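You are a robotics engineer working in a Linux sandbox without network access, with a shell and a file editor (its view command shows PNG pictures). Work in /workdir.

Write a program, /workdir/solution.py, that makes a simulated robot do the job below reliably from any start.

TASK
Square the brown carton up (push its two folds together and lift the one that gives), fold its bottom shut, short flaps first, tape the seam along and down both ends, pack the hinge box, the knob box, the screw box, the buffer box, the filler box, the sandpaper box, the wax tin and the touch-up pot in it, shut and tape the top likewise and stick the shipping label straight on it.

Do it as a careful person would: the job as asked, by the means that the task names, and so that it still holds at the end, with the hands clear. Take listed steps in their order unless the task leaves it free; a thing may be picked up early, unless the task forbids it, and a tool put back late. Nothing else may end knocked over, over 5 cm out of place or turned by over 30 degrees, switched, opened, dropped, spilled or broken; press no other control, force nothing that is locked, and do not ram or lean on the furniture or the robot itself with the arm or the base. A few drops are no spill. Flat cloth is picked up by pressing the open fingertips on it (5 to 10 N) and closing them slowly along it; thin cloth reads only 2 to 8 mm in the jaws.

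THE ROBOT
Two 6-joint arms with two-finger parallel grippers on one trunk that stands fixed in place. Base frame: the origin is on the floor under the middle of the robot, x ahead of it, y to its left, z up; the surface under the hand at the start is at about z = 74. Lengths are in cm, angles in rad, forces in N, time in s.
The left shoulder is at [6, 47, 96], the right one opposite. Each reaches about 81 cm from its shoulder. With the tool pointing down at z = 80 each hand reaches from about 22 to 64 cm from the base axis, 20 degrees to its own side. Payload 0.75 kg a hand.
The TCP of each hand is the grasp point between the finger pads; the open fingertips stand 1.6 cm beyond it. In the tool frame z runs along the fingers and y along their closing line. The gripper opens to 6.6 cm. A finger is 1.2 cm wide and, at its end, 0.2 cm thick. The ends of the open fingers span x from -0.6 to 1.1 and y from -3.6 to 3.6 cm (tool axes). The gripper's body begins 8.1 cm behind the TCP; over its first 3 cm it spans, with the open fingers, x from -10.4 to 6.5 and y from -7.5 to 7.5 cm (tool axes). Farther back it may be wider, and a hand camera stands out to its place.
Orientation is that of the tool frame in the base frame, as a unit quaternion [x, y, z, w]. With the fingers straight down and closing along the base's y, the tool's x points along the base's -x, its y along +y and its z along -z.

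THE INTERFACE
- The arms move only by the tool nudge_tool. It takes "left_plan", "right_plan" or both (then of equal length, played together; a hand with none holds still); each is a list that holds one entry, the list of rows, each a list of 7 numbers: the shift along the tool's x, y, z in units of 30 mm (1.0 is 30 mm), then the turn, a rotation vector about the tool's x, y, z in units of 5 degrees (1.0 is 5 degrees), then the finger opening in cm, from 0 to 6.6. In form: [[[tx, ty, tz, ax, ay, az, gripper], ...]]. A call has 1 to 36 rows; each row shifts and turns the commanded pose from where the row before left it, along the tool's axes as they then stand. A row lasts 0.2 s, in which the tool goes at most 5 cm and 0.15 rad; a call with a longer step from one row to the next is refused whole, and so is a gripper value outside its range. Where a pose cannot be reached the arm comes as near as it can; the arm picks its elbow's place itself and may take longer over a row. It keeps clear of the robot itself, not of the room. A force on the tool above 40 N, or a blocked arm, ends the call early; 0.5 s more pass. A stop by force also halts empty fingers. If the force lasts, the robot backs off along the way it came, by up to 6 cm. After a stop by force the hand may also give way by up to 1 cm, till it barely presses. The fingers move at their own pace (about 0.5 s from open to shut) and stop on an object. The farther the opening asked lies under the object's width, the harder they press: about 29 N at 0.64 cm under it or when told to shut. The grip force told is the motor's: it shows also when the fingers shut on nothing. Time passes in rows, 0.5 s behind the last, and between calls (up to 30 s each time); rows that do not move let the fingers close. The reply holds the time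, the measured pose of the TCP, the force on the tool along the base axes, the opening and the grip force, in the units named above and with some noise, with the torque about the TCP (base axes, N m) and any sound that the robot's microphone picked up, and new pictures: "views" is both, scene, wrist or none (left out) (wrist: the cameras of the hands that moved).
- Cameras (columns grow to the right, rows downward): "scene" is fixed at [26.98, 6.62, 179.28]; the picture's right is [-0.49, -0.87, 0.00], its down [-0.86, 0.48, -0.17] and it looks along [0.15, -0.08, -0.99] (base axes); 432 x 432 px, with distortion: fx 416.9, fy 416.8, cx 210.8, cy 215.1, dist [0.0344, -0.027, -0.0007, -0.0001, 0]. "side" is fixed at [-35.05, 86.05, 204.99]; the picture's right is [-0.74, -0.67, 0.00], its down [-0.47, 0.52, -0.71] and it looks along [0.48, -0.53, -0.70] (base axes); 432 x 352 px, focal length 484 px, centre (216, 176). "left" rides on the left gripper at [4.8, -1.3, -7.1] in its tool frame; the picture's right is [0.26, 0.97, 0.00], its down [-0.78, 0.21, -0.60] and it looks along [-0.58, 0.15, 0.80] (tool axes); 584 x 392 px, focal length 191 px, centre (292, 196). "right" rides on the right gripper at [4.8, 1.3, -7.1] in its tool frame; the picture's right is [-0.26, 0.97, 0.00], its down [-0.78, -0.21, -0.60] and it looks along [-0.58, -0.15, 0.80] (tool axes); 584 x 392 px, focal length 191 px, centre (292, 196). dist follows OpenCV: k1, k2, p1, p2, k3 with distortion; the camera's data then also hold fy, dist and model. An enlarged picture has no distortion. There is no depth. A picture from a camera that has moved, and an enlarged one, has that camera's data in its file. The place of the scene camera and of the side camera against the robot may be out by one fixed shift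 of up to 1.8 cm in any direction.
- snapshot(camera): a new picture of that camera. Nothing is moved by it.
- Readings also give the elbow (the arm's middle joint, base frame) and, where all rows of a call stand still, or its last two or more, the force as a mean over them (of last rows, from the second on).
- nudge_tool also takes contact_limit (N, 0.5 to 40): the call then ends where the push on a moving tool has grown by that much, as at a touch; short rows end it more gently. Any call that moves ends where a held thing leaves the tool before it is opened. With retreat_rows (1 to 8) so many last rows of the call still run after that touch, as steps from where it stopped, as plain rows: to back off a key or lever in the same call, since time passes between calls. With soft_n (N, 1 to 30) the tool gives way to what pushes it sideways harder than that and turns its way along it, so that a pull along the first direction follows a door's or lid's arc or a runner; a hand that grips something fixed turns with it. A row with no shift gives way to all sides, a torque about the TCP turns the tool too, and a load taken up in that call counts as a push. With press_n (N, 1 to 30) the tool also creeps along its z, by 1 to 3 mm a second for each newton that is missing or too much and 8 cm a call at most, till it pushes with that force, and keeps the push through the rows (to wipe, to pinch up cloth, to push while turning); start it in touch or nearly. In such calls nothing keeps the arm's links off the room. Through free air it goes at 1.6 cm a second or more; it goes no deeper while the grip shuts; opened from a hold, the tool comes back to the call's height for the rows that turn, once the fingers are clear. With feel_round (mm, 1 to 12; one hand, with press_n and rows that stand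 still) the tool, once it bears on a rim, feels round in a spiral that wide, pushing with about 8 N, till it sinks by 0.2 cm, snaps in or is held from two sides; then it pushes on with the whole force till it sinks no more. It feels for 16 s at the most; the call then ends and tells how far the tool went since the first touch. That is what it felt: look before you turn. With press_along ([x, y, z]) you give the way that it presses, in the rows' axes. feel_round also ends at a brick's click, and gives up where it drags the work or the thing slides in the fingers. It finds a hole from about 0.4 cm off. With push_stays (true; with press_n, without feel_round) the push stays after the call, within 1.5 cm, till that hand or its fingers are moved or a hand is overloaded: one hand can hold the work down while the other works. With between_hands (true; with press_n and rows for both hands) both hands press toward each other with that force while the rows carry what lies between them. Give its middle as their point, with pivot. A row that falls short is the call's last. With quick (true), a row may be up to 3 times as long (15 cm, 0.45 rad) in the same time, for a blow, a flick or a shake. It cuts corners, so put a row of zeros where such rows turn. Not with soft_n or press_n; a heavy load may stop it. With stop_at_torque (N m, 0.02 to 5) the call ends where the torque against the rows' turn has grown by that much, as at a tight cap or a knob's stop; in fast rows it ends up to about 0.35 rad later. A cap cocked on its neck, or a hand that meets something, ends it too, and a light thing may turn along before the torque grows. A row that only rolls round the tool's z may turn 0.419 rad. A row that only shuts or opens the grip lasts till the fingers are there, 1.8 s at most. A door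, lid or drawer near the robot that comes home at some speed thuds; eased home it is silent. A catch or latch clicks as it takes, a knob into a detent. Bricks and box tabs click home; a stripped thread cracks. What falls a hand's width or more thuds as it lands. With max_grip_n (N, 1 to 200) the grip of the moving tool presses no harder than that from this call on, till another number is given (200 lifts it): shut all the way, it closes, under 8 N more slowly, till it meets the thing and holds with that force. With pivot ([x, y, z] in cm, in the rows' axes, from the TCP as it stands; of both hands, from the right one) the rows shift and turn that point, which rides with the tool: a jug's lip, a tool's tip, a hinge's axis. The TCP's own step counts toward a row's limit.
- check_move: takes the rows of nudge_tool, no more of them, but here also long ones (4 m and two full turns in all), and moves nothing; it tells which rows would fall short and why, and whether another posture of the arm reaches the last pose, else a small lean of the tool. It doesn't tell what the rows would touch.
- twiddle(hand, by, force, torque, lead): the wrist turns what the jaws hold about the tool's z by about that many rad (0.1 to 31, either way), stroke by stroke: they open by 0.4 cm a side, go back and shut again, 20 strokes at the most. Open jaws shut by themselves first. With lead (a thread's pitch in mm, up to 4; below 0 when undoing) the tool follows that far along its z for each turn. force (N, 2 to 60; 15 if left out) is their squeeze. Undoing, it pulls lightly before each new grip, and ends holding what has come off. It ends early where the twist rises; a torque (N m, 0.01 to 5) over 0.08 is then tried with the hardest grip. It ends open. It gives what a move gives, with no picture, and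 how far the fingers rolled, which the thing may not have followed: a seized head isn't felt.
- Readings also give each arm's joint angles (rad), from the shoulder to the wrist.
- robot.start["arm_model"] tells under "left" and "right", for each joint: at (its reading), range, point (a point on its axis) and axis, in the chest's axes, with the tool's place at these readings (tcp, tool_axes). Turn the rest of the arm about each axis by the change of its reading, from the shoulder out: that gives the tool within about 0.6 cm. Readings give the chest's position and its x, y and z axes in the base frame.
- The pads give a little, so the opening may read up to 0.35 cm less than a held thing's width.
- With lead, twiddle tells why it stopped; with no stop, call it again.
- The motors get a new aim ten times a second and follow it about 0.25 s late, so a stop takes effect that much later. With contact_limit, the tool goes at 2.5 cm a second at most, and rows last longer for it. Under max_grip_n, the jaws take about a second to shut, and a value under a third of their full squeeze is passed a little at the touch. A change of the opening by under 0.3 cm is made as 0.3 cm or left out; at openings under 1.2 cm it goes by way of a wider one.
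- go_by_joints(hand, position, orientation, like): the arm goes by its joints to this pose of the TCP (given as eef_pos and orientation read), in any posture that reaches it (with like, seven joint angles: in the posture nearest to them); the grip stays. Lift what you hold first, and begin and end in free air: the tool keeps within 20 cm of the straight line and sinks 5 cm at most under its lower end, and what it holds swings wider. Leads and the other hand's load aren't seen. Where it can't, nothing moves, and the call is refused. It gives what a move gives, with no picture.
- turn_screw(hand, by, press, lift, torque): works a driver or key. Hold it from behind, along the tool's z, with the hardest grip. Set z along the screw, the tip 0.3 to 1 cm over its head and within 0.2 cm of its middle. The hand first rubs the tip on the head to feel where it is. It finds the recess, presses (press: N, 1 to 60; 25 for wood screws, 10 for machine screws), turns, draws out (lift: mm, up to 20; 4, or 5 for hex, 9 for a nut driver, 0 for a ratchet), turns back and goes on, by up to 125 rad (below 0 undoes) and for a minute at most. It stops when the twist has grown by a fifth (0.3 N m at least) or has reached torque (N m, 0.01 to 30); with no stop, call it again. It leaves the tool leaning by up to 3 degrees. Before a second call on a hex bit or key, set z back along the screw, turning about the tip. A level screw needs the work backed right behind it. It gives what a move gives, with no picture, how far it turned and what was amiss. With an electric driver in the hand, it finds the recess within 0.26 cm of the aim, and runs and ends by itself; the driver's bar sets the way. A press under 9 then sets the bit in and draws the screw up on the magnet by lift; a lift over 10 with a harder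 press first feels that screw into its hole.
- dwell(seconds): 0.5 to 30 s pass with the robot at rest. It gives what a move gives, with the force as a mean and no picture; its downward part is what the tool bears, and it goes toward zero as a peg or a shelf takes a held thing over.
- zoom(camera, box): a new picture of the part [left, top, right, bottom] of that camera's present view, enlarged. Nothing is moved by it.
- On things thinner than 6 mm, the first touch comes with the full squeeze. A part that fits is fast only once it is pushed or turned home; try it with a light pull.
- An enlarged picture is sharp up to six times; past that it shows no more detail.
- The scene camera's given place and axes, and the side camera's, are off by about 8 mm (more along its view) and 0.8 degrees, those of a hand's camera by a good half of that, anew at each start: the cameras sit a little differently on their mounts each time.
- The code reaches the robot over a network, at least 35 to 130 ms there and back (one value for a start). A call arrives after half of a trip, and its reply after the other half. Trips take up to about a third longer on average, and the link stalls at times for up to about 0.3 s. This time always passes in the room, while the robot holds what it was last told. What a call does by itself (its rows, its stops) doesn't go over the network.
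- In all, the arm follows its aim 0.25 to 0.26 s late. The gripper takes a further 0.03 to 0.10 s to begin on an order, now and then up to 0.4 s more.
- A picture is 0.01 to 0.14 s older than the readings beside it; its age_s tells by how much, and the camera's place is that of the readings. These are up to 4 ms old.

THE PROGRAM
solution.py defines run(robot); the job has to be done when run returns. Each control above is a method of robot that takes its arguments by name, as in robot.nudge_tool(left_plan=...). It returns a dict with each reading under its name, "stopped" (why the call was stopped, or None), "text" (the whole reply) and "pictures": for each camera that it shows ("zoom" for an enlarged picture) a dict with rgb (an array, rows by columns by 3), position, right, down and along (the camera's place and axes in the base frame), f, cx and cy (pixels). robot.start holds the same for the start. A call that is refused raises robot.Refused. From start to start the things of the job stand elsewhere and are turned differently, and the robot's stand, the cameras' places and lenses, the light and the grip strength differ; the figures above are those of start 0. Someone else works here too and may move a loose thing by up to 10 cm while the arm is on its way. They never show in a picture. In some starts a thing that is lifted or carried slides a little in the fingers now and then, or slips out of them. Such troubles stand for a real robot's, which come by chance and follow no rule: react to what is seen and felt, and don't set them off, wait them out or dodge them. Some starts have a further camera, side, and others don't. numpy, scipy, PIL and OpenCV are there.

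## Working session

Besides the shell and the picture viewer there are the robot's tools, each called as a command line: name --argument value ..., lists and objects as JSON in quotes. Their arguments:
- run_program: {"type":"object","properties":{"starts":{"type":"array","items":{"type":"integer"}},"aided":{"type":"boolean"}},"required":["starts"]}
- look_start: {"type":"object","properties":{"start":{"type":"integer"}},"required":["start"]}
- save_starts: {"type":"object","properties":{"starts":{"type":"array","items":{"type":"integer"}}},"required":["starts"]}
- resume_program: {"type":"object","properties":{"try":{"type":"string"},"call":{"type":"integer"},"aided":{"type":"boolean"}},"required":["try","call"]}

Start 0 reads:
clock: 0.0
left_eef_pos: [33.63, 11.15, 102.48]
left_orientation: [0.0, 1.0, 0.005, -0.003]
left_force: [-0.1, -0.5, 0.9]
left_wrist_torque: [0.03, -0.01, 0.0]
left_opening: 6.6
left_gripper_force: 0.1
left_joint angles: [0.915, 0.335, 0.0, 1.232, 0.0, 1.587, 0.913]
left_elbow: [15.51, 34.69, 122.39]
right_eef_pos: [31.59, -16.0, 108.39]
right_orientation: [0.0, 1.0, -0.004, -0.002]
right_force: [0.9, 0.7, 0.2]
right_wrist_torque: [-0.02, -0.01, -0.01]
right_opening: 6.6
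right_gripper_force: 0.0
right_joint angles: [0.881, 0.159, 0.0, 1.29, -0.002, 1.703, 0.881]
right_elbow: [12.8, -38.79, 124.71]
chest position: [0.01, 0.0, 96.0]
chest axes: [[1.0, 0.0, 0.0], [0.0, 1.0, 0.0], [0.0, 0.0, 1.0]]
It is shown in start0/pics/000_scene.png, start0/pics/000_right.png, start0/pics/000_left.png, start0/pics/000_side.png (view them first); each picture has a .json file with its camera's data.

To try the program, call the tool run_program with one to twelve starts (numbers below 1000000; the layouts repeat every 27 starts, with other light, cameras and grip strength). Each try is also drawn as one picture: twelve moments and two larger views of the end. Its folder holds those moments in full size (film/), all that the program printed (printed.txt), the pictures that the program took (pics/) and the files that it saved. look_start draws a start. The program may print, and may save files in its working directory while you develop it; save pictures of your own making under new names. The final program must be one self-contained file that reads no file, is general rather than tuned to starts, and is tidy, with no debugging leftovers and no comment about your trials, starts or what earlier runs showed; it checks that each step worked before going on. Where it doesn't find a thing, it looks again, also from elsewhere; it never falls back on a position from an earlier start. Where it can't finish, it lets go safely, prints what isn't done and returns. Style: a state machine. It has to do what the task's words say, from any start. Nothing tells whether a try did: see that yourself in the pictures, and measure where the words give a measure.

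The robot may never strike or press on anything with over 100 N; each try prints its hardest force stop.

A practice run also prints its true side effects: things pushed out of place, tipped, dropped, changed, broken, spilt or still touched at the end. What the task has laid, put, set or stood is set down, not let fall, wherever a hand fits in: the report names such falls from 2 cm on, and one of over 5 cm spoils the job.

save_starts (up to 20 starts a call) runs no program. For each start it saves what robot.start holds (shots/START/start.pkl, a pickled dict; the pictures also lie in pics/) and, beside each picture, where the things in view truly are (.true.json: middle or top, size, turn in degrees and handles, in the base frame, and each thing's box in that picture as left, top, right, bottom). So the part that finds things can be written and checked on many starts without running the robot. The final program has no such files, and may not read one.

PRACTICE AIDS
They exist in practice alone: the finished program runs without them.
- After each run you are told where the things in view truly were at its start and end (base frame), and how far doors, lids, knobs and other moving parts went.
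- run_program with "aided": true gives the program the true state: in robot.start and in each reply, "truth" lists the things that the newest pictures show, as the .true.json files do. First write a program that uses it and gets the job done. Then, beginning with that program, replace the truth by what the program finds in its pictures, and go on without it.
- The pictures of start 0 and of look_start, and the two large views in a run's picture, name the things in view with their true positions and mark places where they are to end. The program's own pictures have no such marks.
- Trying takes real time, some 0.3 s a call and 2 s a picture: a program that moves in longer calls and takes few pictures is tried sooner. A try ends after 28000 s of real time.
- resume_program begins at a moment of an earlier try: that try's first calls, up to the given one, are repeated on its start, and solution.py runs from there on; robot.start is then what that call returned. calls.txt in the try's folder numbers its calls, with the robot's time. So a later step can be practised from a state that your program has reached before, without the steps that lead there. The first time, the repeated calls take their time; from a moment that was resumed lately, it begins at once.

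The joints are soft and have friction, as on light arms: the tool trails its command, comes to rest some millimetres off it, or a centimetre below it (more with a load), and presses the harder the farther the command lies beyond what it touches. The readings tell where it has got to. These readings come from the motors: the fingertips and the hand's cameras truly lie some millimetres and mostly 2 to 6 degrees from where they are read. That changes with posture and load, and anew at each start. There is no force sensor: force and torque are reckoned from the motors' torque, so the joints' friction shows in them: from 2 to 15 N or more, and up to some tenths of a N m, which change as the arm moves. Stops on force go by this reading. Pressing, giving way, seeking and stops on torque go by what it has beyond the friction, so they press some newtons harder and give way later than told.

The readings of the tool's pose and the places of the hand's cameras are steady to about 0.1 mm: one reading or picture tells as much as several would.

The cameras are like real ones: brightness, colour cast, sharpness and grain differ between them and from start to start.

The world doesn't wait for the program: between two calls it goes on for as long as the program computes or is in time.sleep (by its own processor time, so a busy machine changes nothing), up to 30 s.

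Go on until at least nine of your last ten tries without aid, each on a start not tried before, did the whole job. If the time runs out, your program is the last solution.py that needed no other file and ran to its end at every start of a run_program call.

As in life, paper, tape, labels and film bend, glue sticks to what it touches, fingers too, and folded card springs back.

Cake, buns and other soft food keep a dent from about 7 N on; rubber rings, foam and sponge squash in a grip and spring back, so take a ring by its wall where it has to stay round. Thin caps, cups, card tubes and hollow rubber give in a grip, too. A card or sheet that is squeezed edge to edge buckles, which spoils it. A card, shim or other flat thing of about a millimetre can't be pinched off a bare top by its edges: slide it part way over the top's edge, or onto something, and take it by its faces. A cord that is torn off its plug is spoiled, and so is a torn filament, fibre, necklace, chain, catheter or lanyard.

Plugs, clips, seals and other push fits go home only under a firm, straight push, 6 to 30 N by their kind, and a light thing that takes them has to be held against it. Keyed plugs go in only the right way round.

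```bash
cd /workdir; ls -laR . | head -50; cat start0/pics/*.json; nproc; free -g; python3 -V
```

```text
.:
total 16
drwxr-xr-x  4 agent agent 4096 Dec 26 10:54 .
drwxr-xr-x 22 root  root  4096 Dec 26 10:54 ..
drwxr-xr-x  2 agent agent 4096 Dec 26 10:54 pics
drwxr-xr-x  3 agent agent 4096 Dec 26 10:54 start0

./pics:
total 8
drwxr-xr-x 2 agent agent 4096 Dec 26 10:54 .
drwxr-xr-x 4 agent agent 4096 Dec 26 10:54 ..

./start0:
total 12
drwxr-xr-x 3 agent agent 4096 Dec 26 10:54 .
drwxr-xr-x 4 agent agent 4096 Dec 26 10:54 ..
drwxr-xr-x 2 agent agent 4096 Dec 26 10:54 pics

./start0/pics:
total 1136
drwxr-xr-x 2 agent agent   4096 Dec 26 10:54 .
drwxr-xr-x 3 agent agent   4096 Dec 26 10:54 ..
-rw-r--r-- 1 agent agent    193 Jan  1  1970 000_left.json
-rw-r--r-- 1 agent agent 329445 Jan  1  1970 000_left.png
-rw-r--r-- 1 agent agent    198 Jan  1  1970 000_right.json
-rw-r--r-- 1 agent agent 289759 Jan  1  1970 000_right.png
-rw-r--r-- 1 agent agent    275 Jan  1  1970 000_scene.json
-rw-r--r-- 1 agent agent 266774 Jan  1  1970 000_scene.png
-rw-r--r-- 1 agent agent    197 Jan  1  1970 000_side.json
-rw-r--r-- 1 agent agent 242720 Jan  1  1970 000_side.png
{"position": [29.0, 9.81, 109.6], "right": [-0.2562, 0.9665, 0.0102], "down": [0.7793, 0.2003, 0.5938], "along": [0.5719, 0.1601, -0.8046], "f": 190.6, "cx": 292.0, "cy": 196.0, "age_s": 0.101}{"position": [26.76, -14.75, 115.59], "right": [0.2555, 0.9667, -0.0101], "down": [0.778, -0.1995, 0.5957], "along": [0.5739, -0.1601, -0.8031], "f": 190.6, "cx": 292.0, "cy": 196.0, "age_s": 0.101}{"position": [26.98, 6.62, 179.28], "right": [-0.4851, -0.8745, 0.0], "down": [-0.8618, 0.4781, -0.1697], "along": [0.1484, -0.0823, -0.9855], "f": 416.9, "cx": 210.8, "cy": 215.1, "fy": 416.8, "dist": [0.0344, -0.027, -0.0007, -0.0001,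 0], "model": "radial", "age_s": 0.085}{"position": [-35.05, 86.05, 204.99], "right": [-0.7438, -0.6684, 0.0], "down": [-0.4691, 0.522, -0.7124], "along": [0.4762, -0.5298, -0.7018], "f": 483.6, "cx": 216.0, "cy": 176.0, "age_s": 0.102}2
               total        used        free      shared  buff/cache   available
Mem:               3           0           3           0           0           3
Swap:              0           0           0
Python 3.13.15
```

View /workdir/start0/pics/000_scene.png

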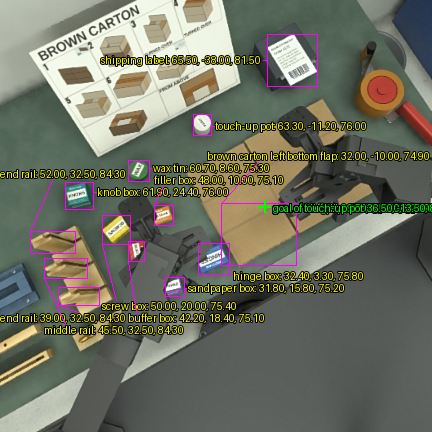

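View /workdir/start0/pics/000_side.png

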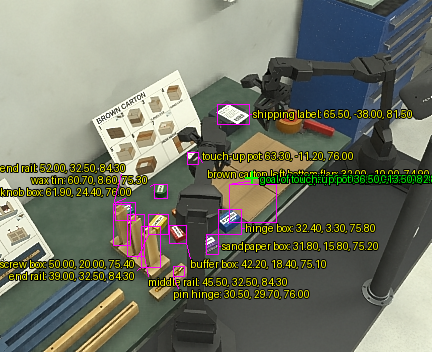

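View /workdir/start0/pics/000_left.png

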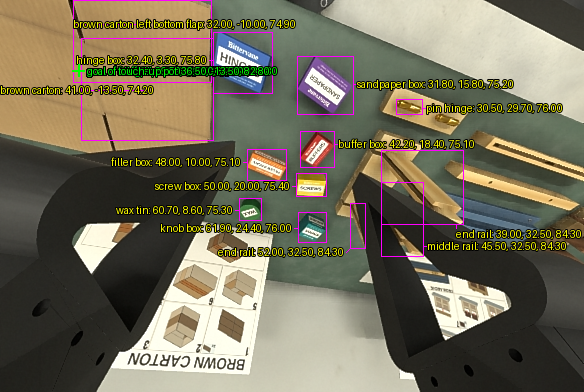

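View /workdir/start0/pics/000_right.png

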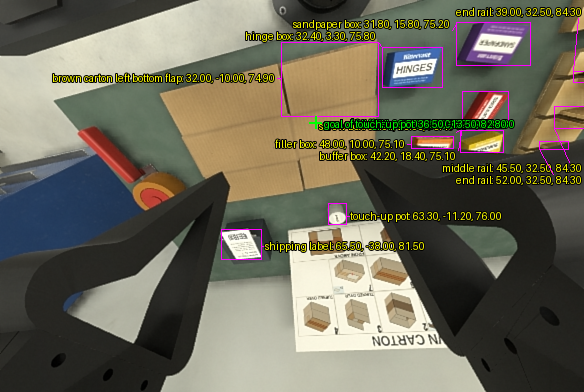

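save_starts --starts '[0,1,2,3,4,5,6,7,8,9,10,11,12,13]'

```text
shots/0: start.pkl, pics/000_scene.true.json, pics/000_right.true.json, pics/000_left.true.json, pics/000_side.true.json
shots/1: start.pkl, pics/000_scene.true.json, pics/000_right.true.json, pics/000_left.true.json, pics/000_side.true.json
shots/2: start.pkl, pics/000_scene.true.json, pics/000_right.true.json, pics/000_left.true.json, pics/000_side.true.json
shots/3: start.pkl, pics/000_scene.true.json, pics/000_right.true.json, pics/000_left.true.json, pics/000_side.true.json
shots/4: start.pkl, pics/000_scene.true.json, pics/000_right.true.json, pics/000_left.true.json, pics/000_side.true.json
shots/5: start.pkl, pics/000_scene.true.json, pics/000_right.true.json, pics/000_left.true.json, pics/000_side.true.json
shots/6: start.pkl, pics/000_scene.true.json, pics/000_right.true.json, pics/000_left.true.json, pics/000_side.true.json
shots/7: start.pkl, pics/000_scene.true.json, pics/000_right.true.json, pics/000_left.true.json, pics/000_side.true.json
shots/8: start.pkl, pics/000_scene.true.json, pics/000_right.true.json, pics/000_left.true.json, pics/000_side.true.json
shots/9: start.pkl, pics/000_scene.true.json, pics/000_right.true.json, pics/000_left.true.json, pics/000_side.true.json
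shots/10: start.pkl, pics/000_scene.true.json, pics/000_right.true.json, pics/000_left.true.json, pics/000_side.true.json
shots/11: start.pkl, pics/000_scene.true.json, pics/000_right.true.json, pics/000_left.true.json, pics/000_side.true.json
shots/12: start.pkl, pics/000_scene.true.json, pics/000_right.true.json, pics/000_left.true.json, pics/000_side.true.json
shots/13: start.pkl, pics/000_scene.true.json, pics/000_right.true.json, pics/000_left.true.json, pics/000_side.true.json
```

look_start --start 1

```text
clock: 0.0
left_eef_pos: [35.7, 21.87, 104.35]
left_orientation: [0.0, 1.0, 0.004, -0.004]
left_force: [0.0, 0.5, 0.2]
left_wrist_torque: [0.02, -0.01, 0.04]
left_opening: 6.61
left_gripper_force: 0.0
left_joint angles: [0.703, 0.11, 0.0, 1.491, 0.0, 1.555, 0.702]
left_elbow: [13.01, 41.1, 125.2]
right_eef_pos: [28.05, -7.32, 107.23]
right_orientation: [0.0, 1.0, -0.005, -0.002]
right_force: [-0.7, -0.1, -1.0]
right_wrist_torque: [-0.01, 0.0, 0.03]
right_opening: 6.61
right_gripper_force: 0.1
right_joint angles: [1.065, 0.356, 0.0, 1.042, 0.0, 1.754, 1.063]
right_elbow: [13.81, -32.99, 122.0]
chest position: [0.0, -0.01, 96.0]
chest axes: [[1.0, 0.0004, 0.0], [-0.0004, 1.0, 0.0], [0.0, 0.0, 1.0]]
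pictures: runs/002_start1/pics/000_scene.png, runs/002_start1/pics/000_right.png, runs/002_start1/pics/000_left.png, runs/002_start1/pics/000_side.png
```

save_starts --starts '[14,15,16,17,18,19,20,21,22,23,24,25,26]'

```text
shots/14: start.pkl, pics/000_scene.true.json, pics/000_right.true.json, pics/000_left.true.json, pics/000_side.true.json
shots/15: start.pkl, pics/000_scene.true.json, pics/000_right.true.json, pics/000_left.true.json, pics/000_side.true.json
shots/16: start.pkl, pics/000_scene.true.json, pics/000_right.true.json, pics/000_left.true.json, pics/000_side.true.json
shots/17: start.pkl, pics/000_scene.true.json, pics/000_right.true.json, pics/000_left.true.json, pics/000_side.true.json
shots/18: start.pkl, pics/000_scene.true.json, pics/000_right.true.json, pics/000_left.true.json, pics/000_side.true.json
shots/19: start.pkl, pics/000_scene.true.json, pics/000_right.true.json, pics/000_left.true.json, pics/000_side.true.json
shots/20: start.pkl, pics/000_scene.true.json, pics/000_right.true.json, pics/000_left.true.json, pics/000_side.true.json
shots/21: start.pkl, pics/000_scene.true.json, pics/000_right.true.json, pics/000_left.true.json, pics/000_side.true.json
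shots/22: start.pkl, pics/000_scene.true.json, pics/000_right.true.json, pics/000_left.true.json, pics/000_side.true.json
shots/23: start.pkl, pics/000_scene.true.json, pics/000_right.true.json, pics/000_left.true.json, pics/000_side.true.json
shots/24: start.pkl, pics/000_scene.true.json, pics/000_right.true.json, pics/000_left.true.json, pics/000_side.true.json
shots/25: start.pkl, pics/000_scene.true.json, pics/000_right.true.json, pics/000_left.true.json, pics/000_side.true.json
shots/26: start.pkl, pics/000_scene.true.json, pics/000_right.true.json, pics/000_left.true.json, pics/000_side.true.json
```

```bash
cd /workdir; ls -R shots/0 runs; cat shots/0/pics/000_scene.true.json; python3 -c "
import pickle
d=pickle.load(open('shots/0/start.pkl','rb'))
for k,v in d.items():
    if k=='pictures':
        for c,p in v.items(): print(c,{a:(b.shape if a=='rgb' else b) for a,b in p.items()})
    else: print(k,repr(v))
"; pip list 2>/dev/null
```

```text
runs:
002_start1

runs/002_start1:
pics

runs/002_start1/pics:
000_left.json
000_left.png
000_right.json
000_right.png
000_scene.json
000_scene.png
000_side.json
000_side.png

shots/0:
pics
start.pkl

shots/0/pics:
000_left.json
000_left.png
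000_left.true.json
000_right.json
000_right.png
000_right.true.json
000_scene.json
000_scene.png
000_scene.true.json
000_side.json
000_side.png
000_side.true.json
{"time_s": 0.0, "things": [{"name": "brown carton", "centre": [41.0, -13.5, 74.2], "size": [24.0, 10.1, 0.4], "yaw": -90.0, "tilt": 0, "foot_top_z": [74.0, 74.3]}, {"name": "hinge box", "centre": [32.4, 3.3, 75.8], "size": [7.0, 4.8, 3.6], "yaw": 84.0, "tilt": 0, "foot_top_z": [74.0, 77.6], "box": [198, 243, 229, 274]}, {"name": "brown carton inside", "top": [36.5, -13.5, 82.8], "size": [22.8, 15.8], "yaw": -90.0}, {"name": "knob box", "centre": [61.9, 24.4, 76.0], "size": [5.0, 4.8, 4.0], "yaw": -104.0, "tilt": 0, "foot_top_z": [74.0, 78.0], "box": [65, 182, 93, 209]}, {"name": "screw box", "centre": [50.0, 20.0, 75.4], "size": [5.8, 4.0, 2.8], "yaw": 102.0, "tilt": 0, "foot_top_z": [74.0, 76.8], "box": [102, 215, 130, 244]}, {"name": "buffer box", "centre": [42.2, 18.4, 75.1], "size": [5.5, 3.8, 2.2], "yaw": 163.0, "tilt": 0, "foot_top_z": [74.0, 76.2], "box": [128, 241, 144, 261]}, {"name": "filler box", "centre": [48.0, 10.0, 75.1], "size": [7.0, 3.4, 2.2], "yaw": -100.0, "tilt": 0, "foot_top_z": [74.0, 76.2], "box": [154, 205, 173, 225]}, {"name": "sandpaper box", "centre": [31.8, 15.8, 75.2], "size": [7.0, 4.8, 2.5], "yaw": -106.0, "tilt": 0, "foot_top_z": [74.0, 76.5], "box": [165, 277, 184, 296]}, {"name": "wax tin", "centre": [60.7, 8.6, 75.3], "size": [5.0, 5.0, 2.6], "yaw": -54.0, "tilt": 0, "foot_top_z": [74.0, 76.6], "box": [128, 160, 149, 181]}, {"name": "touch-up pot", "centre": [63.3, -11.2, 76.0], "size": [4.4, 4.4, 4.0], "yaw": 9.0, "tilt": 0, "foot_top_z": [74.0, 78.0], "box": [193, 114, 211, 135]}, {"name": "shipping label", "centre": [65.5, -38.0, 81.5], "size": [7.6, 11.4, 0.0], "yaw": -90.0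, "tilt": 0, "foot_top_z": [81.4, 81.6], "box": [267, 34, 317, 86]}, {"name": "end rail", "centre": [39.0, 32.5, 84.3], "size": [4.0, 1.9, 19.0], "yaw": -90.0, "tilt": 0, "foot_top_z": [74.8, 93.8], "box": [58, 287, 99, 305]}, {"name": "middle rail", "centre": [45.5, 32.5, 84.3], "size": [4.0, 1.9, 19.0], "yaw": -90.0, "tilt": 0, "foot_top_z": [74.8, 93.8], "box": [44, 258, 87, 278]}, {"name": "pin hinge", "centre": [30.5, 29.7, 76.0], "size": [4.4, 1.2, 2.7], "yaw": -90.0, "tilt": 0, "foot_top_z": [74.7, 77.4]}, {"name": "end rail", "centre": [52.0, 32.5, 84.3], "size": [4.0, 1.9, 19.0], "yaw": -90.0, "tilt": 0, "foot_top_z": [74.8, 93.8], "box": [30, 231, 75, 253]}, {"name": "brown carton left bottom flap", "centre": [32.0, -10.0, 74.9], "handles": [[28.5, -12.7, 75.0]], "moves": "turns", "axis": [0.0, -1.0, 0.03], "pivot": [36.3, -10.0, 74.9], "now": 0.0, "shut_open": [90.0, 0.0], "box": [221, 203, 296, 265]}]}stopped None
text 'clock: 0.0\nleft_eef_pos: [33.63, 11.15, 102.48]\nleft_orientation: [0.0, 1.0, 0.005, -0.003]\nleft_force: [-0.1, -0.5, 0.9]\nleft_wrist_torque: [0.03, -0.01, 0.0]\nleft_opening: 6.6\nleft_gripper_force: 0.1\nleft_joint angles: [0.915, 0.335, 0.0, 1.232, 0.0, 1.587, 0.913]\nleft_elbow: [15.51, 34.69, 122.39]\nright_eef_pos: [31.59, -16.0, 108.39]\nright_orientation: [0.0, 1.0, -0.004, -0.002]\nright_force: [0.9, 0.7, 0.2]\nright_wrist_torque: [-0.02, -0.01, -0.01]\nright_opening: 6.6\nright_gripper_force: 0.0\nright_joint angles: [0.881, 0.159, 0.0, 1.29, -0.002, 1.703, 0.881]\nright_elbow: [12.8, -38.79, 124.71]\nchest position: [0.01, 0.0, 96.0]\nchest axes: [[1.0, 0.0, 0.0], [0.0, 1.0, 0.0], [0.0, 0.0, 1.0]]'
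clock 0.0
left_eef_pos [33.63, 11.15, 102.48]
left_orientation [0.0, 1.0, 0.005, -0.003]
left_force [-0.1, -0.5, 0.9]
left_wrist_torque [0.03, -0.01, 0.0]
left_opening 6.6
left_gripper_force 0.1
left_joint angles [0.915, 0.335, 0.0, 1.232, 0.0, 1.587, 0.913]
left_elbow [15.51, 34.69, 122.39]
right_eef_pos [31.59, -16.0, 108.39]
right_orientation [0.0, 1.0, -0.004, -0.002]
right_force [0.9, 0.7, 0.2]
right_wrist_torque [-0.02, -0.01, -0.01]
right_opening 6.6
right_gripper_force 0.0
right_joint angles [0.881, 0.159, 0.0, 1.29, -0.002, 1.703, 0.881]
right_elbow [12.8, -38.79, 124.71]
chest position [0.01, 0.0, 96.0]
chest axes [[1.0, 0.0, 0.0], [0.0, 1.0, 0.0], [0.0, 0.0, 1.0]]
scene {'position': array([ 26.98,   6.62, 179.28]), 'right': array([-0.4851, -0.8745,  0.    ]), 'down': array([-0.8618,  0.4781, -0.1697]), 'along': array([ 0.1484, -0.0823, -0.9855]), 'f': 416.9, 'cx': 210.8, 'cy': 215.1, 'fy': 416.8, 'dist': array([ 0.0344, -0.027 , -0.0007, -0.0001,  0.    ]), 'model': 'radial', 'age_s': 0.085, 'rgb': (432, 432, 3)}
right {'position': array([ 26.76, -14.75, 115.59]), 'right': array([ 0.2555,  0.9667, -0.0101]), 'down': array([ 0.778 , -0.1995,  0.5957]), 'along': array([ 0.5739, -0.1601, -0.8031]), 'f': 190.6, 'cx': 292.0, 'cy': 196.0, 'age_s': 0.101, 'rgb': (392, 584, 3)}
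left {'position': array([ 29.  ,   9.81, 109.6 ]), 'right': array([-0.2562,  0.9665,  0.0102]), 'down': array([0.7793, 0.2003, 0.5938]), 'along': array([ 0.5719,  0.1601, -0.8046]), 'f': 190.6, 'cx': 292.0, 'cy': 196.0, 'age_s': 0.101, 'rgb': (392, 584, 3)}
side {'position': array([-35.05,  86.05, 204.99]), 'right': array([-0.7438, -0.6684,  0.    ]), 'down': array([-0.4691,  0.522 , -0.7124]), 'along': array([ 0.4762, -0.5298, -0.7018]), 'f': 483.6, 'cx': 216.0, 'cy': 176.0, 'age_s': 0.102, 'rgb': (352, 432, 3)}
arm_model {'left': {'at': [0.9142, 0.33545, 0.00017, 1.23255, -0.00035, 1.58616, 0.91333], 'range': [[-3.05433, 3.05433], [-1.81514, 1.22173], [0.0, 0.0], [0.03491, 3.10669], [-3.05433, 3.05433], [-1.8326, 2.19911], [-3.05433, 3.05433]], 'point': [[6.0, 47.0, -4.8], [6.0, 47.0, 0.0], [6.0, 47.0, 0.0], [15.46, 34.72, 26.37], [27.67, 18.88, 26.42], [33.77, 10.96, 26.45], [33.7, 11.07, 15.98]], 'axis': [[0.0, 0.0, -1.0], [0.7921, 0.6104, 0.0], [0.0, 0.0, 0.0], [0.7921, 0.6104, 0.0], [-0.6104, 0.7921, -0.0028], [0.7921, 0.6104, 0.0003], [0.0074, -0.0101, 0.9999]], 'slides': [False, False, False, False, False, False, False], 'tcp': [33.63, 11.16, 6.48], 'tool_axes': [[-1.0, 0.0, 0.0066], [0.0001, 0.9999, 0.0101], [-0.0066, 0.0101, -0.9999]]}, 'right': {'at': [0.88139, 0.15848, 0.0, 1.28945, -0.00157, 1.70327, 0.88052], 'range': [[-3.05433, 3.05433], [-1.81514, 1.22173], [0.0, 0.0], [0.03491, 3.10669], [-3.05433, 3.05433], [-1.8326, 2.19911], [-3.05433, 3.05433]], 'point': [[6.0, -47.0, -4.81], [6.0, -47.0, 0.0], [6.0, -47.0, 0.0], [12.75, -38.81, 28.68], [25.37, -23.49, 31.14], [31.69, -15.83, 32.36], [31.63, -15.92, 21.89]], 'axis': [[0.0, 0.0, 1.0], [-0.7717, 0.636, 0.0], [0.0, 0.0, 0.0], [-0.7717, 0.636, 0.0], [0.6312, 0.7659, 0.1226], [-0.7716, 0.6362, -0.0015],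 [-0.005, -0.0084, -1.0]], 'slides': [False, False, False, False, False, False, False], 'tcp': [31.6, -16.0, 12.39], 'tool_axes': [[-1.0, 0.0001, 0.0042], [0.0, 1.0, -0.0084], [-0.0042, -0.0084, -1.0]]}}
```

```bash
cd /workdir; mkdir -p v; cat > tools.py <<'E'
import pickle, json, numpy as np, cv2
from PIL import Image
def st(i): return pickle.load(open(f'shots/{i}/start.pkl','rb'))
def truth(i):
    import glob
    out={}
    for f in sorted(glob.glob(f'shots/{i}/pics/*.true.json')):
        for t in json.load(open(f))['things']: out.setdefault(t['name'],t)
    return out
def save(name,img,s=1):
    if s!=1: img=cv2.resize(img,None,fx=s,fy=s,interpolation=cv2.INTER_CUBIC)
    Image.fromarray(img).save('v/'+name+'.png')
def mont(ims,cols):
    h=max(i.shape[0] for i in ims); w=max(i.shape[1] for i in ims)
    rows=(len(ims)+cols-1)//cols
    M=np.zeros((h*rows,w*cols,3),np.uint8)
    for k,i in enumerate(ims): M[k//cols*h:k//cols*h+i.shape[0],k%cols*w:k%cols*w+i.shape[1]]=i
    return M
E
python3 -c "
from tools import *
save('a',st(0)['pictures']['scene']['rgb'],2.5)
save('b',mont([st(i)['pictures']['scene']['rgb'] for i in range(1,13)],4))
for i in range(27):
    t=truth(i); s=st(i)
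    print(i,list(s['pictures']),s['pictures']['scene']['position'],s['chest position'])
    for n in ['brown carton','brown carton inside','shipping label']:
        if n in t: print('    ',{k:v for k,v in t[n].items() if k not in('box','tilt')})
names=set()
for i in range(27): names|=set(truth(i))
print(names)
"
```

```text
0 ['scene', 'right', 'left', 'side'] [ 26.98   6.62 179.28] [0.01, 0.0, 96.0]
     {'name': 'brown carton', 'centre': [41.0, -13.5, 74.2], 'size': [24.0, 10.1, 0.4], 'yaw': -90.0, 'foot_top_z': [74.0, 74.3]}
     {'name': 'brown carton inside', 'top': [36.5, -13.5, 82.8], 'size': [22.8, 15.8], 'yaw': -90.0}
     {'name': 'shipping label', 'centre': [65.5, -38.0, 81.5], 'size': [7.6, 11.4, 0.0], 'yaw': -90.0, 'foot_top_z': [81.4, 81.6]}
1 ['scene', 'right', 'left', 'side'] [  5.53 -75.12 117.  ] [0.0, -0.01, 96.0]
     {'name': 'brown carton', 'centre': [41.0, -3.5, 74.2], 'size': [24.0, 10.1, 0.4], 'yaw': -90.0, 'foot_top_z': [74.0, 74.3]}
     {'name': 'brown carton inside', 'top': [36.5, -3.5, 82.8], 'size': [22.8, 15.8], 'yaw': -90.0}
     {'name': 'shipping label', 'centre': [65.5, -28.0, 81.5], 'size': [7.6, 11.4, 0.0], 'yaw': -90.0, 'foot_top_z': [81.4, 81.6]}
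2 ['scene', 'right', 'left', 'side'] [  8.12 -73.49 122.51] [0.01, -0.01, 95.99]
     {'name': 'brown carton', 'centre': [41.0, -3.5, 74.2], 'size': [24.0, 10.1, 0.4], 'yaw': -90.0, 'foot_top_z': [74.0, 74.3]}
     {'name': 'brown carton inside', 'top': [36.5, -3.5, 82.8], 'size': [22.8, 15.8], 'yaw': -90.0}
     {'name': 'shipping label', 'centre': [65.5, -28.0, 81.5], 'size': [7.6, 11.4, 0.0], 'yaw': -90.0, 'foot_top_z': [81.4, 81.6]}
3 ['scene', 'right', 'left', 'side'] [ 21.54 -86.75 111.75] [0.01, 0.0, 96.0]
     {'name': 'brown carton', 'centre': [36.4, -2.0, 74.2], 'size': [24.0, 10.1, 0.4], 'yaw': -87.0, 'foot_top_z': [74.0, 74.3]}
     {'name': 'brown carton inside', 'top': [31.9, -2.3, 82.8], 'size': [22.8, 15.8], 'yaw': -87.0}
     {'name': 'shipping label', 'centre': [68.3, -30.4, 81.5], 'size': [7.6, 11.4, 0.0], 'yaw': -102.0, 'foot_top_z': [81.4, 81.6]}
4 ['scene', 'right', 'left', 'side'] [  18.93 -129.74  123.68] [0.01, 0.01, 96.01]
     {'name': 'brown carton', 'centre': [35.8, -15.6, 74.2], 'size': [24.0, 10.1, 0.4], 'yaw': -90.0, 'foot_top_z': [74.0, 74.3]}
     {'name': 'brown carton inside', 'top': [31.3, -15.6, 82.8], 'size': [22.8, 15.8], 'yaw': -90.0}
     {'name': 'shipping label', 'centre': [70.9, -40.3, 81.5], 'size': [7.6, 11.4, 0.0], 'yaw': -99.0, 'foot_top_z': [81.4, 81.6]}
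5 ['scene', 'right', 'left', 'side'] [  4.8  -84.52 120.97] [-0.0, -0.0, 96.0]
     {'name': 'brown carton', 'centre': [38.2, -15.1, 74.2], 'size': [24.0, 10.1, 0.4], 'yaw': -81.0, 'foot_top_z': [74.0, 74.3]}
     {'name': 'brown carton inside', 'top': [33.8, -15.7, 82.8], 'size': [22.8, 15.8], 'yaw': -81.0}
     {'name': 'shipping label', 'centre': [68.1, -35.9, 81.5], 'size': [7.6, 11.4, 0.0], 'yaw': -102.0, 'foot_top_z': [81.4, 81.6]}
6 ['scene', 'right', 'left', 'side'] [  0.84  79.18 124.83] [-0.0, -0.0, 96.03]
     {'name': 'brown carton', 'centre': [46.0, 1.5, 74.2], 'size': [24.0, 10.1, 0.4], 'yaw': -90.0, 'foot_top_z': [74.0, 74.3]}
     {'name': 'brown carton inside', 'top': [41.5, 1.5, 82.8], 'size': [22.8, 15.8], 'yaw': -90.0}
     {'name': 'shipping label', 'centre': [70.5, -23.0, 81.5], 'size': [7.6, 11.4, 0.0], 'yaw': -90.0, 'foot_top_z': [81.4, 81.6]}
7 ['scene', 'right', 'left', 'side'] [ 27.45 -73.83 124.51] [-0.0, -0.0, 96.01]
     {'name': 'brown carton', 'centre': [42.2, 0.3, 74.2], 'size': [24.0, 10.1, 0.4], 'yaw': -74.0, 'foot_top_z': [74.0, 74.3]}
     {'name': 'brown carton inside', 'top': [38.0, -0.9, 82.8], 'size': [22.8, 15.8], 'yaw': -74.0}
     {'name': 'shipping label', 'centre': [72.3, -22.3, 81.5], 'size': [7.6, 11.4, 0.0], 'yaw': -75.0, 'foot_top_z': [81.4, 81.6]}
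8 ['scene', 'right', 'left', 'side'] [  3.3  112.09 141.04] [0.01, 0.0, 96.0]
     {'name': 'brown carton', 'centre': [44.8, -2.0, 74.2], 'size': [24.0, 10.1, 0.4], 'yaw': -85.0, 'foot_top_z': [74.0, 74.3]}
     {'name': 'brown carton inside', 'top': [40.3, -2.4, 82.8], 'size': [22.8, 15.8], 'yaw': -85.0}
     {'name': 'shipping label', 'centre': [66.2, -26.3, 81.5], 'size': [7.6, 11.4, 0.0], 'yaw': -94.0, 'foot_top_z': [81.4, 81.6]}
9 ['scene', 'right', 'left', 'side'] [ 13.76 -84.42 115.54] [0.01, 0.02, 96.0]
     {'name': 'brown carton', 'centre': [41.1, -4.1, 74.2], 'size': [24.0, 10.1, 0.4], 'yaw': -85.0, 'foot_top_z': [74.0, 74.3]}
     {'name': 'brown carton inside', 'top': [36.6, -4.5, 82.8], 'size': [22.8, 15.8], 'yaw': -85.0}
     {'name': 'shipping label', 'centre': [70.3, -30.8, 81.5], 'size': [7.6, 11.4, 0.0], 'yaw': -91.0, 'foot_top_z': [81.4, 81.6]}
10 ['scene', 'right', 'left', 'side'] [ 27.06  15.43 178.15] [0.02, 0.01, 95.98]
     {'name': 'brown carton', 'centre': [41.0, -8.5, 74.2], 'size': [24.0, 10.1, 0.4], 'yaw': -90.0, 'foot_top_z': [74.0, 74.3]}
     {'name': 'brown carton inside', 'top': [36.5, -8.5, 82.8], 'size': [22.8, 15.8], 'yaw': -90.0}
     {'name': 'shipping label', 'centre': [65.5, -33.0, 81.5], 'size': [7.6, 11.4, 0.0], 'yaw': -90.0, 'foot_top_z': [81.4, 81.6]}
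11 ['scene', 'right', 'left', 'side'] [  2.37  87.14 105.59] [-0.0, 0.01, 96.01]
     {'name': 'brown carton', 'centre': [42.6, 4.7, 74.2], 'size': [24.0, 10.1, 0.4], 'yaw': -88.0, 'foot_top_z': [74.0, 74.3]}
     {'name': 'brown carton inside', 'top': [38.2, 4.5, 82.8], 'size': [22.8, 15.8], 'yaw': -88.0}
     {'name': 'shipping label', 'centre': [63.1, -15.3, 81.5], 'size': [7.6, 11.4, 0.0], 'yaw': -116.0, 'foot_top_z': [81.4, 81.6]}
12 ['scene', 'right', 'left', 'side'] [  3.48 105.   141.08] [0.01, 0.0, 96.01]
     {'name': 'brown carton', 'centre': [33.9, -6.2, 74.2], 'size': [24.0, 10.1, 0.4], 'yaw': -82.0, 'foot_top_z': [74.0, 74.3]}
     {'name': 'brown carton inside', 'top': [29.5, -6.8, 82.8], 'size': [22.8, 15.8], 'yaw': -82.0}
     {'name': 'shipping label', 'centre': [68.3, -25.3, 81.5], 'size': [7.6, 11.4, 0.0], 'yaw': -109.0, 'foot_top_z': [81.4, 81.6]}
13 ['scene', 'right', 'left', 'side'] [-20.76  51.93 121.52] [0.01, -0.01, 96.0]
     {'name': 'brown carton', 'centre': [41.0, -13.5, 74.2], 'size': [24.0, 10.1, 0.4], 'yaw': -90.0, 'foot_top_z': [74.0, 74.3]}
     {'name': 'brown carton inside', 'top': [36.5, -13.5, 82.8], 'size': [22.8, 15.8], 'yaw': -90.0}
     {'name': 'shipping label', 'centre': [65.5, -38.0, 81.5], 'size': [7.6, 11.4, 0.0], 'yaw': -90.0, 'foot_top_z': [81.4, 81.6]}
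14 ['scene', 'right', 'left', 'side'] [ -1.92 -80.87 124.08] [-0.01, 0.02, 95.99]
     {'name': 'brown carton', 'centre': [41.0, -13.5, 74.2], 'size': [24.0, 10.1, 0.4], 'yaw': -90.0, 'foot_top_z': [74.0, 74.3]}
     {'name': 'brown carton inside', 'top': [36.5, -13.5, 82.8], 'size': [22.8, 15.8], 'yaw': -90.0}
     {'name': 'shipping label', 'centre': [65.5, -38.0, 81.5], 'size': [7.6, 11.4, 0.0], 'yaw': -90.0, 'foot_top_z': [81.4, 81.6]}
15 ['scene', 'right', 'left', 'side'] [  12.52 -108.54  132.13] [-0.0, -0.0, 96.0]
     {'name': 'brown carton', 'centre': [46.0, 1.5, 74.2], 'size': [24.0, 10.1, 0.4], 'yaw': -90.0, 'foot_top_z': [74.0, 74.3]}
     {'name': 'brown carton inside', 'top': [41.5, 1.5, 82.8], 'size': [22.8, 15.8], 'yaw': -90.0}
     {'name': 'shipping label', 'centre': [70.5, -23.0, 81.5], 'size': [7.6, 11.4, 0.0], 'yaw': -90.0, 'foot_top_z': [81.4, 81.6]}
16 ['scene', 'right', 'left', 'side'] [ -2.23 -91.75 140.31] [-0.0, -0.01, 95.99]
     {'name': 'brown carton', 'centre': [41.0, 6.5, 74.2], 'size': [24.0, 10.1, 0.4], 'yaw': -90.0, 'foot_top_z': [74.0, 74.3]}
     {'name': 'brown carton inside', 'top': [36.5, 6.5, 82.8], 'size': [22.8, 15.8], 'yaw': -90.0}
     {'name': 'shipping label', 'centre': [65.5, -18.0, 81.5], 'size': [7.6, 11.4, 0.0], 'yaw': -90.0, 'foot_top_z': [81.4, 81.6]}
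17 ['scene', 'right', 'left', 'side'] [ 52.37  -6.8  184.6 ] [-0.0, -0.01, 96.0]
     {'name': 'brown carton', 'centre': [38.6, -13.6, 74.2], 'size': [24.0, 10.1, 0.4], 'yaw': -91.0, 'foot_top_z': [74.0, 74.3]}
     {'name': 'brown carton inside', 'top': [34.2, -13.5, 82.8], 'size': [22.8, 15.8], 'yaw': -91.0}
     {'name': 'shipping label', 'centre': [75.3, -38.0, 81.5], 'size': [7.6, 11.4, 0.0], 'yaw': -70.0, 'foot_top_z': [81.4, 81.6]}
18 ['scene', 'right', 'left', 'side'] [ 10.76 -94.31 103.28] [0.0, 0.01, 95.98]
     {'name': 'brown carton', 'centre': [42.7, -16.7, 74.2], 'size': [24.0, 10.1, 0.4], 'yaw': -81.0, 'foot_top_z': [74.0, 74.3]}
     {'name': 'brown carton inside', 'top': [38.3, -17.4, 82.8], 'size': [22.8, 15.8], 'yaw': -81.0}
     {'name': 'shipping label', 'centre': [62.7, -37.4, 81.5], 'size': [7.6, 11.4, 0.0], 'yaw': -79.0, 'foot_top_z': [81.4, 81.6]}
19 ['scene', 'right', 'left', 'side'] [  8.82 116.52 118.95] [0.01, 0.0, 96.0]
     {'name': 'brown carton', 'centre': [35.4, -6.0, 74.2], 'size': [24.0, 10.1, 0.4], 'yaw': -86.0, 'foot_top_z': [74.0, 74.3]}
     {'name': 'brown carton inside', 'top': [31.0, -6.3, 82.8], 'size': [22.8, 15.8], 'yaw': -86.0}
     {'name': 'shipping label', 'centre': [72.4, -24.8, 81.5], 'size': [7.6, 11.4, 0.0], 'yaw': -103.0, 'foot_top_z': [81.4, 81.6]}
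20 ['scene', 'right', 'left', 'side'] [ 20.79 -76.16 121.82] [-0.0, -0.01, 96.01]
     {'name': 'brown carton', 'centre': [50.9, -4.2, 74.2], 'size': [24.0, 10.1, 0.4], 'yaw': -92.0, 'foot_top_z': [74.0, 74.3]}
     {'name': 'brown carton inside', 'top': [46.4, -4.0, 82.8], 'size': [22.8, 15.8], 'yaw': -92.0}
     {'name': 'shipping label', 'centre': [72.2, -26.4, 81.5], 'size': [7.6, 11.4, 0.0], 'yaw': -120.0, 'foot_top_z': [81.4, 81.6]}
21 ['scene', 'right', 'left', 'side'] [   7.99 -117.36  129.42] [-0.01, 0.02, 96.0]
     {'name': 'brown carton', 'centre': [41.0, -8.5, 74.2], 'size': [24.0, 10.1, 0.4], 'yaw': -90.0, 'foot_top_z': [74.0, 74.3]}
     {'name': 'brown carton inside', 'top': [36.5, -8.5, 82.8], 'size': [22.8, 15.8], 'yaw': -90.0}
     {'name': 'shipping label', 'centre': [65.5, -33.0, 81.5], 'size': [7.6, 11.4, 0.0], 'yaw': -90.0, 'foot_top_z': [81.4, 81.6]}
22 ['scene', 'right', 'left', 'side'] [ 26.96 -79.15 120.55] [0.01, -0.0, 95.99]
     {'name': 'brown carton', 'centre': [39.1, -2.8, 74.2], 'size': [24.0, 10.1, 0.4], 'yaw': -96.0, 'foot_top_z': [74.0, 74.3]}
     {'name': 'brown carton inside', 'top': [34.7, -2.3, 82.8], 'size': [22.8, 15.8], 'yaw': -96.0}
     {'name': 'shipping label', 'centre': [61.6, -26.7, 81.5], 'size': [7.6, 11.4, 0.0], 'yaw': -89.0, 'foot_top_z': [81.4, 81.6]}
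23 ['scene', 'right', 'left', 'side'] [ 24.38  88.1  114.24] [-0.01, -0.01, 96.01]
     {'name': 'brown carton', 'centre': [41.3, -1.5, 74.2], 'size': [24.0, 10.1, 0.4], 'yaw': -80.0, 'foot_top_z': [74.0, 74.3]}
     {'name': 'brown carton inside', 'top': [36.9, -2.3, 82.8], 'size': [22.8, 15.8], 'yaw': -80.0}
     {'name': 'shipping label', 'centre': [66.2, -25.7, 81.5], 'size': [7.6, 11.4, 0.0], 'yaw': -92.0, 'foot_top_z': [81.4, 81.6]}
24 ['scene', 'right', 'left', 'side'] [ 10.12 -71.71 121.47] [-0.0, -0.0, 96.02]
     {'name': 'brown carton', 'centre': [36.1, -1.8, 74.2], 'size': [24.0, 10.1, 0.4], 'yaw': -88.0, 'foot_top_z': [74.0, 74.3]}
     {'name': 'brown carton inside', 'top': [31.7, -2.0, 82.8], 'size': [22.8, 15.8], 'yaw': -88.0}
     {'name': 'shipping label', 'centre': [63.0, -21.1, 81.5], 'size': [7.6, 11.4, 0.0], 'yaw': -108.0, 'foot_top_z': [81.4, 81.6]}
25 ['scene', 'right', 'left', 'side'] [-10.31 170.16 124.22] [0.01, -0.02, 95.99]
     {'name': 'brown carton', 'centre': [40.4, 8.6, 74.2], 'size': [24.0, 10.1, 0.4], 'yaw': -89.0, 'foot_top_z': [74.0, 74.3]}
     {'name': 'brown carton inside', 'top': [36.0, 8.5, 82.8], 'size': [22.8, 15.8], 'yaw': -89.0}
     {'name': 'shipping label', 'centre': [65.8, -18.0, 81.5], 'size': [7.6, 11.4, 0.0], 'yaw': -84.0, 'foot_top_z': [81.4, 81.6]}
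26 ['scene', 'right', 'left', 'side'] [ -2.   124.29 128.16] [-0.01, -0.01, 96.0]
     {'name': 'brown carton', 'centre': [41.0, 6.5, 74.2], 'size': [24.0, 10.1, 0.4], 'yaw': -90.0, 'foot_top_z': [74.0, 74.3]}
     {'name': 'brown carton inside', 'top': [36.5, 6.5, 82.8], 'size': [22.8, 15.8], 'yaw': -90.0}
     {'name': 'shipping label', 'centre': [65.5, -18.0, 81.5], 'size': [7.6, 11.4, 0.0], 'yaw': -90.0, 'foot_top_z': [81.4, 81.6]}
{'middle rail', 'brown carton back bottom flap', 'rail rack', 'hinge box', 'brown carton back wall', 'pin hinge', 'brown carton', 'brown carton left bottom flap', 'brown carton front bottom flap', 'brown carton right bottom flap', 'wax tin', 'end rail', 'filler box', 'brown carton front top flap', 'sandpaper box', 'brown carton back top flap', 'screw box', 'touch-up pot', 'brown carton right wall', 'brown carton left wall', 'knob box', 'brown carton inside', 'shipping label', 'buffer box'}
```

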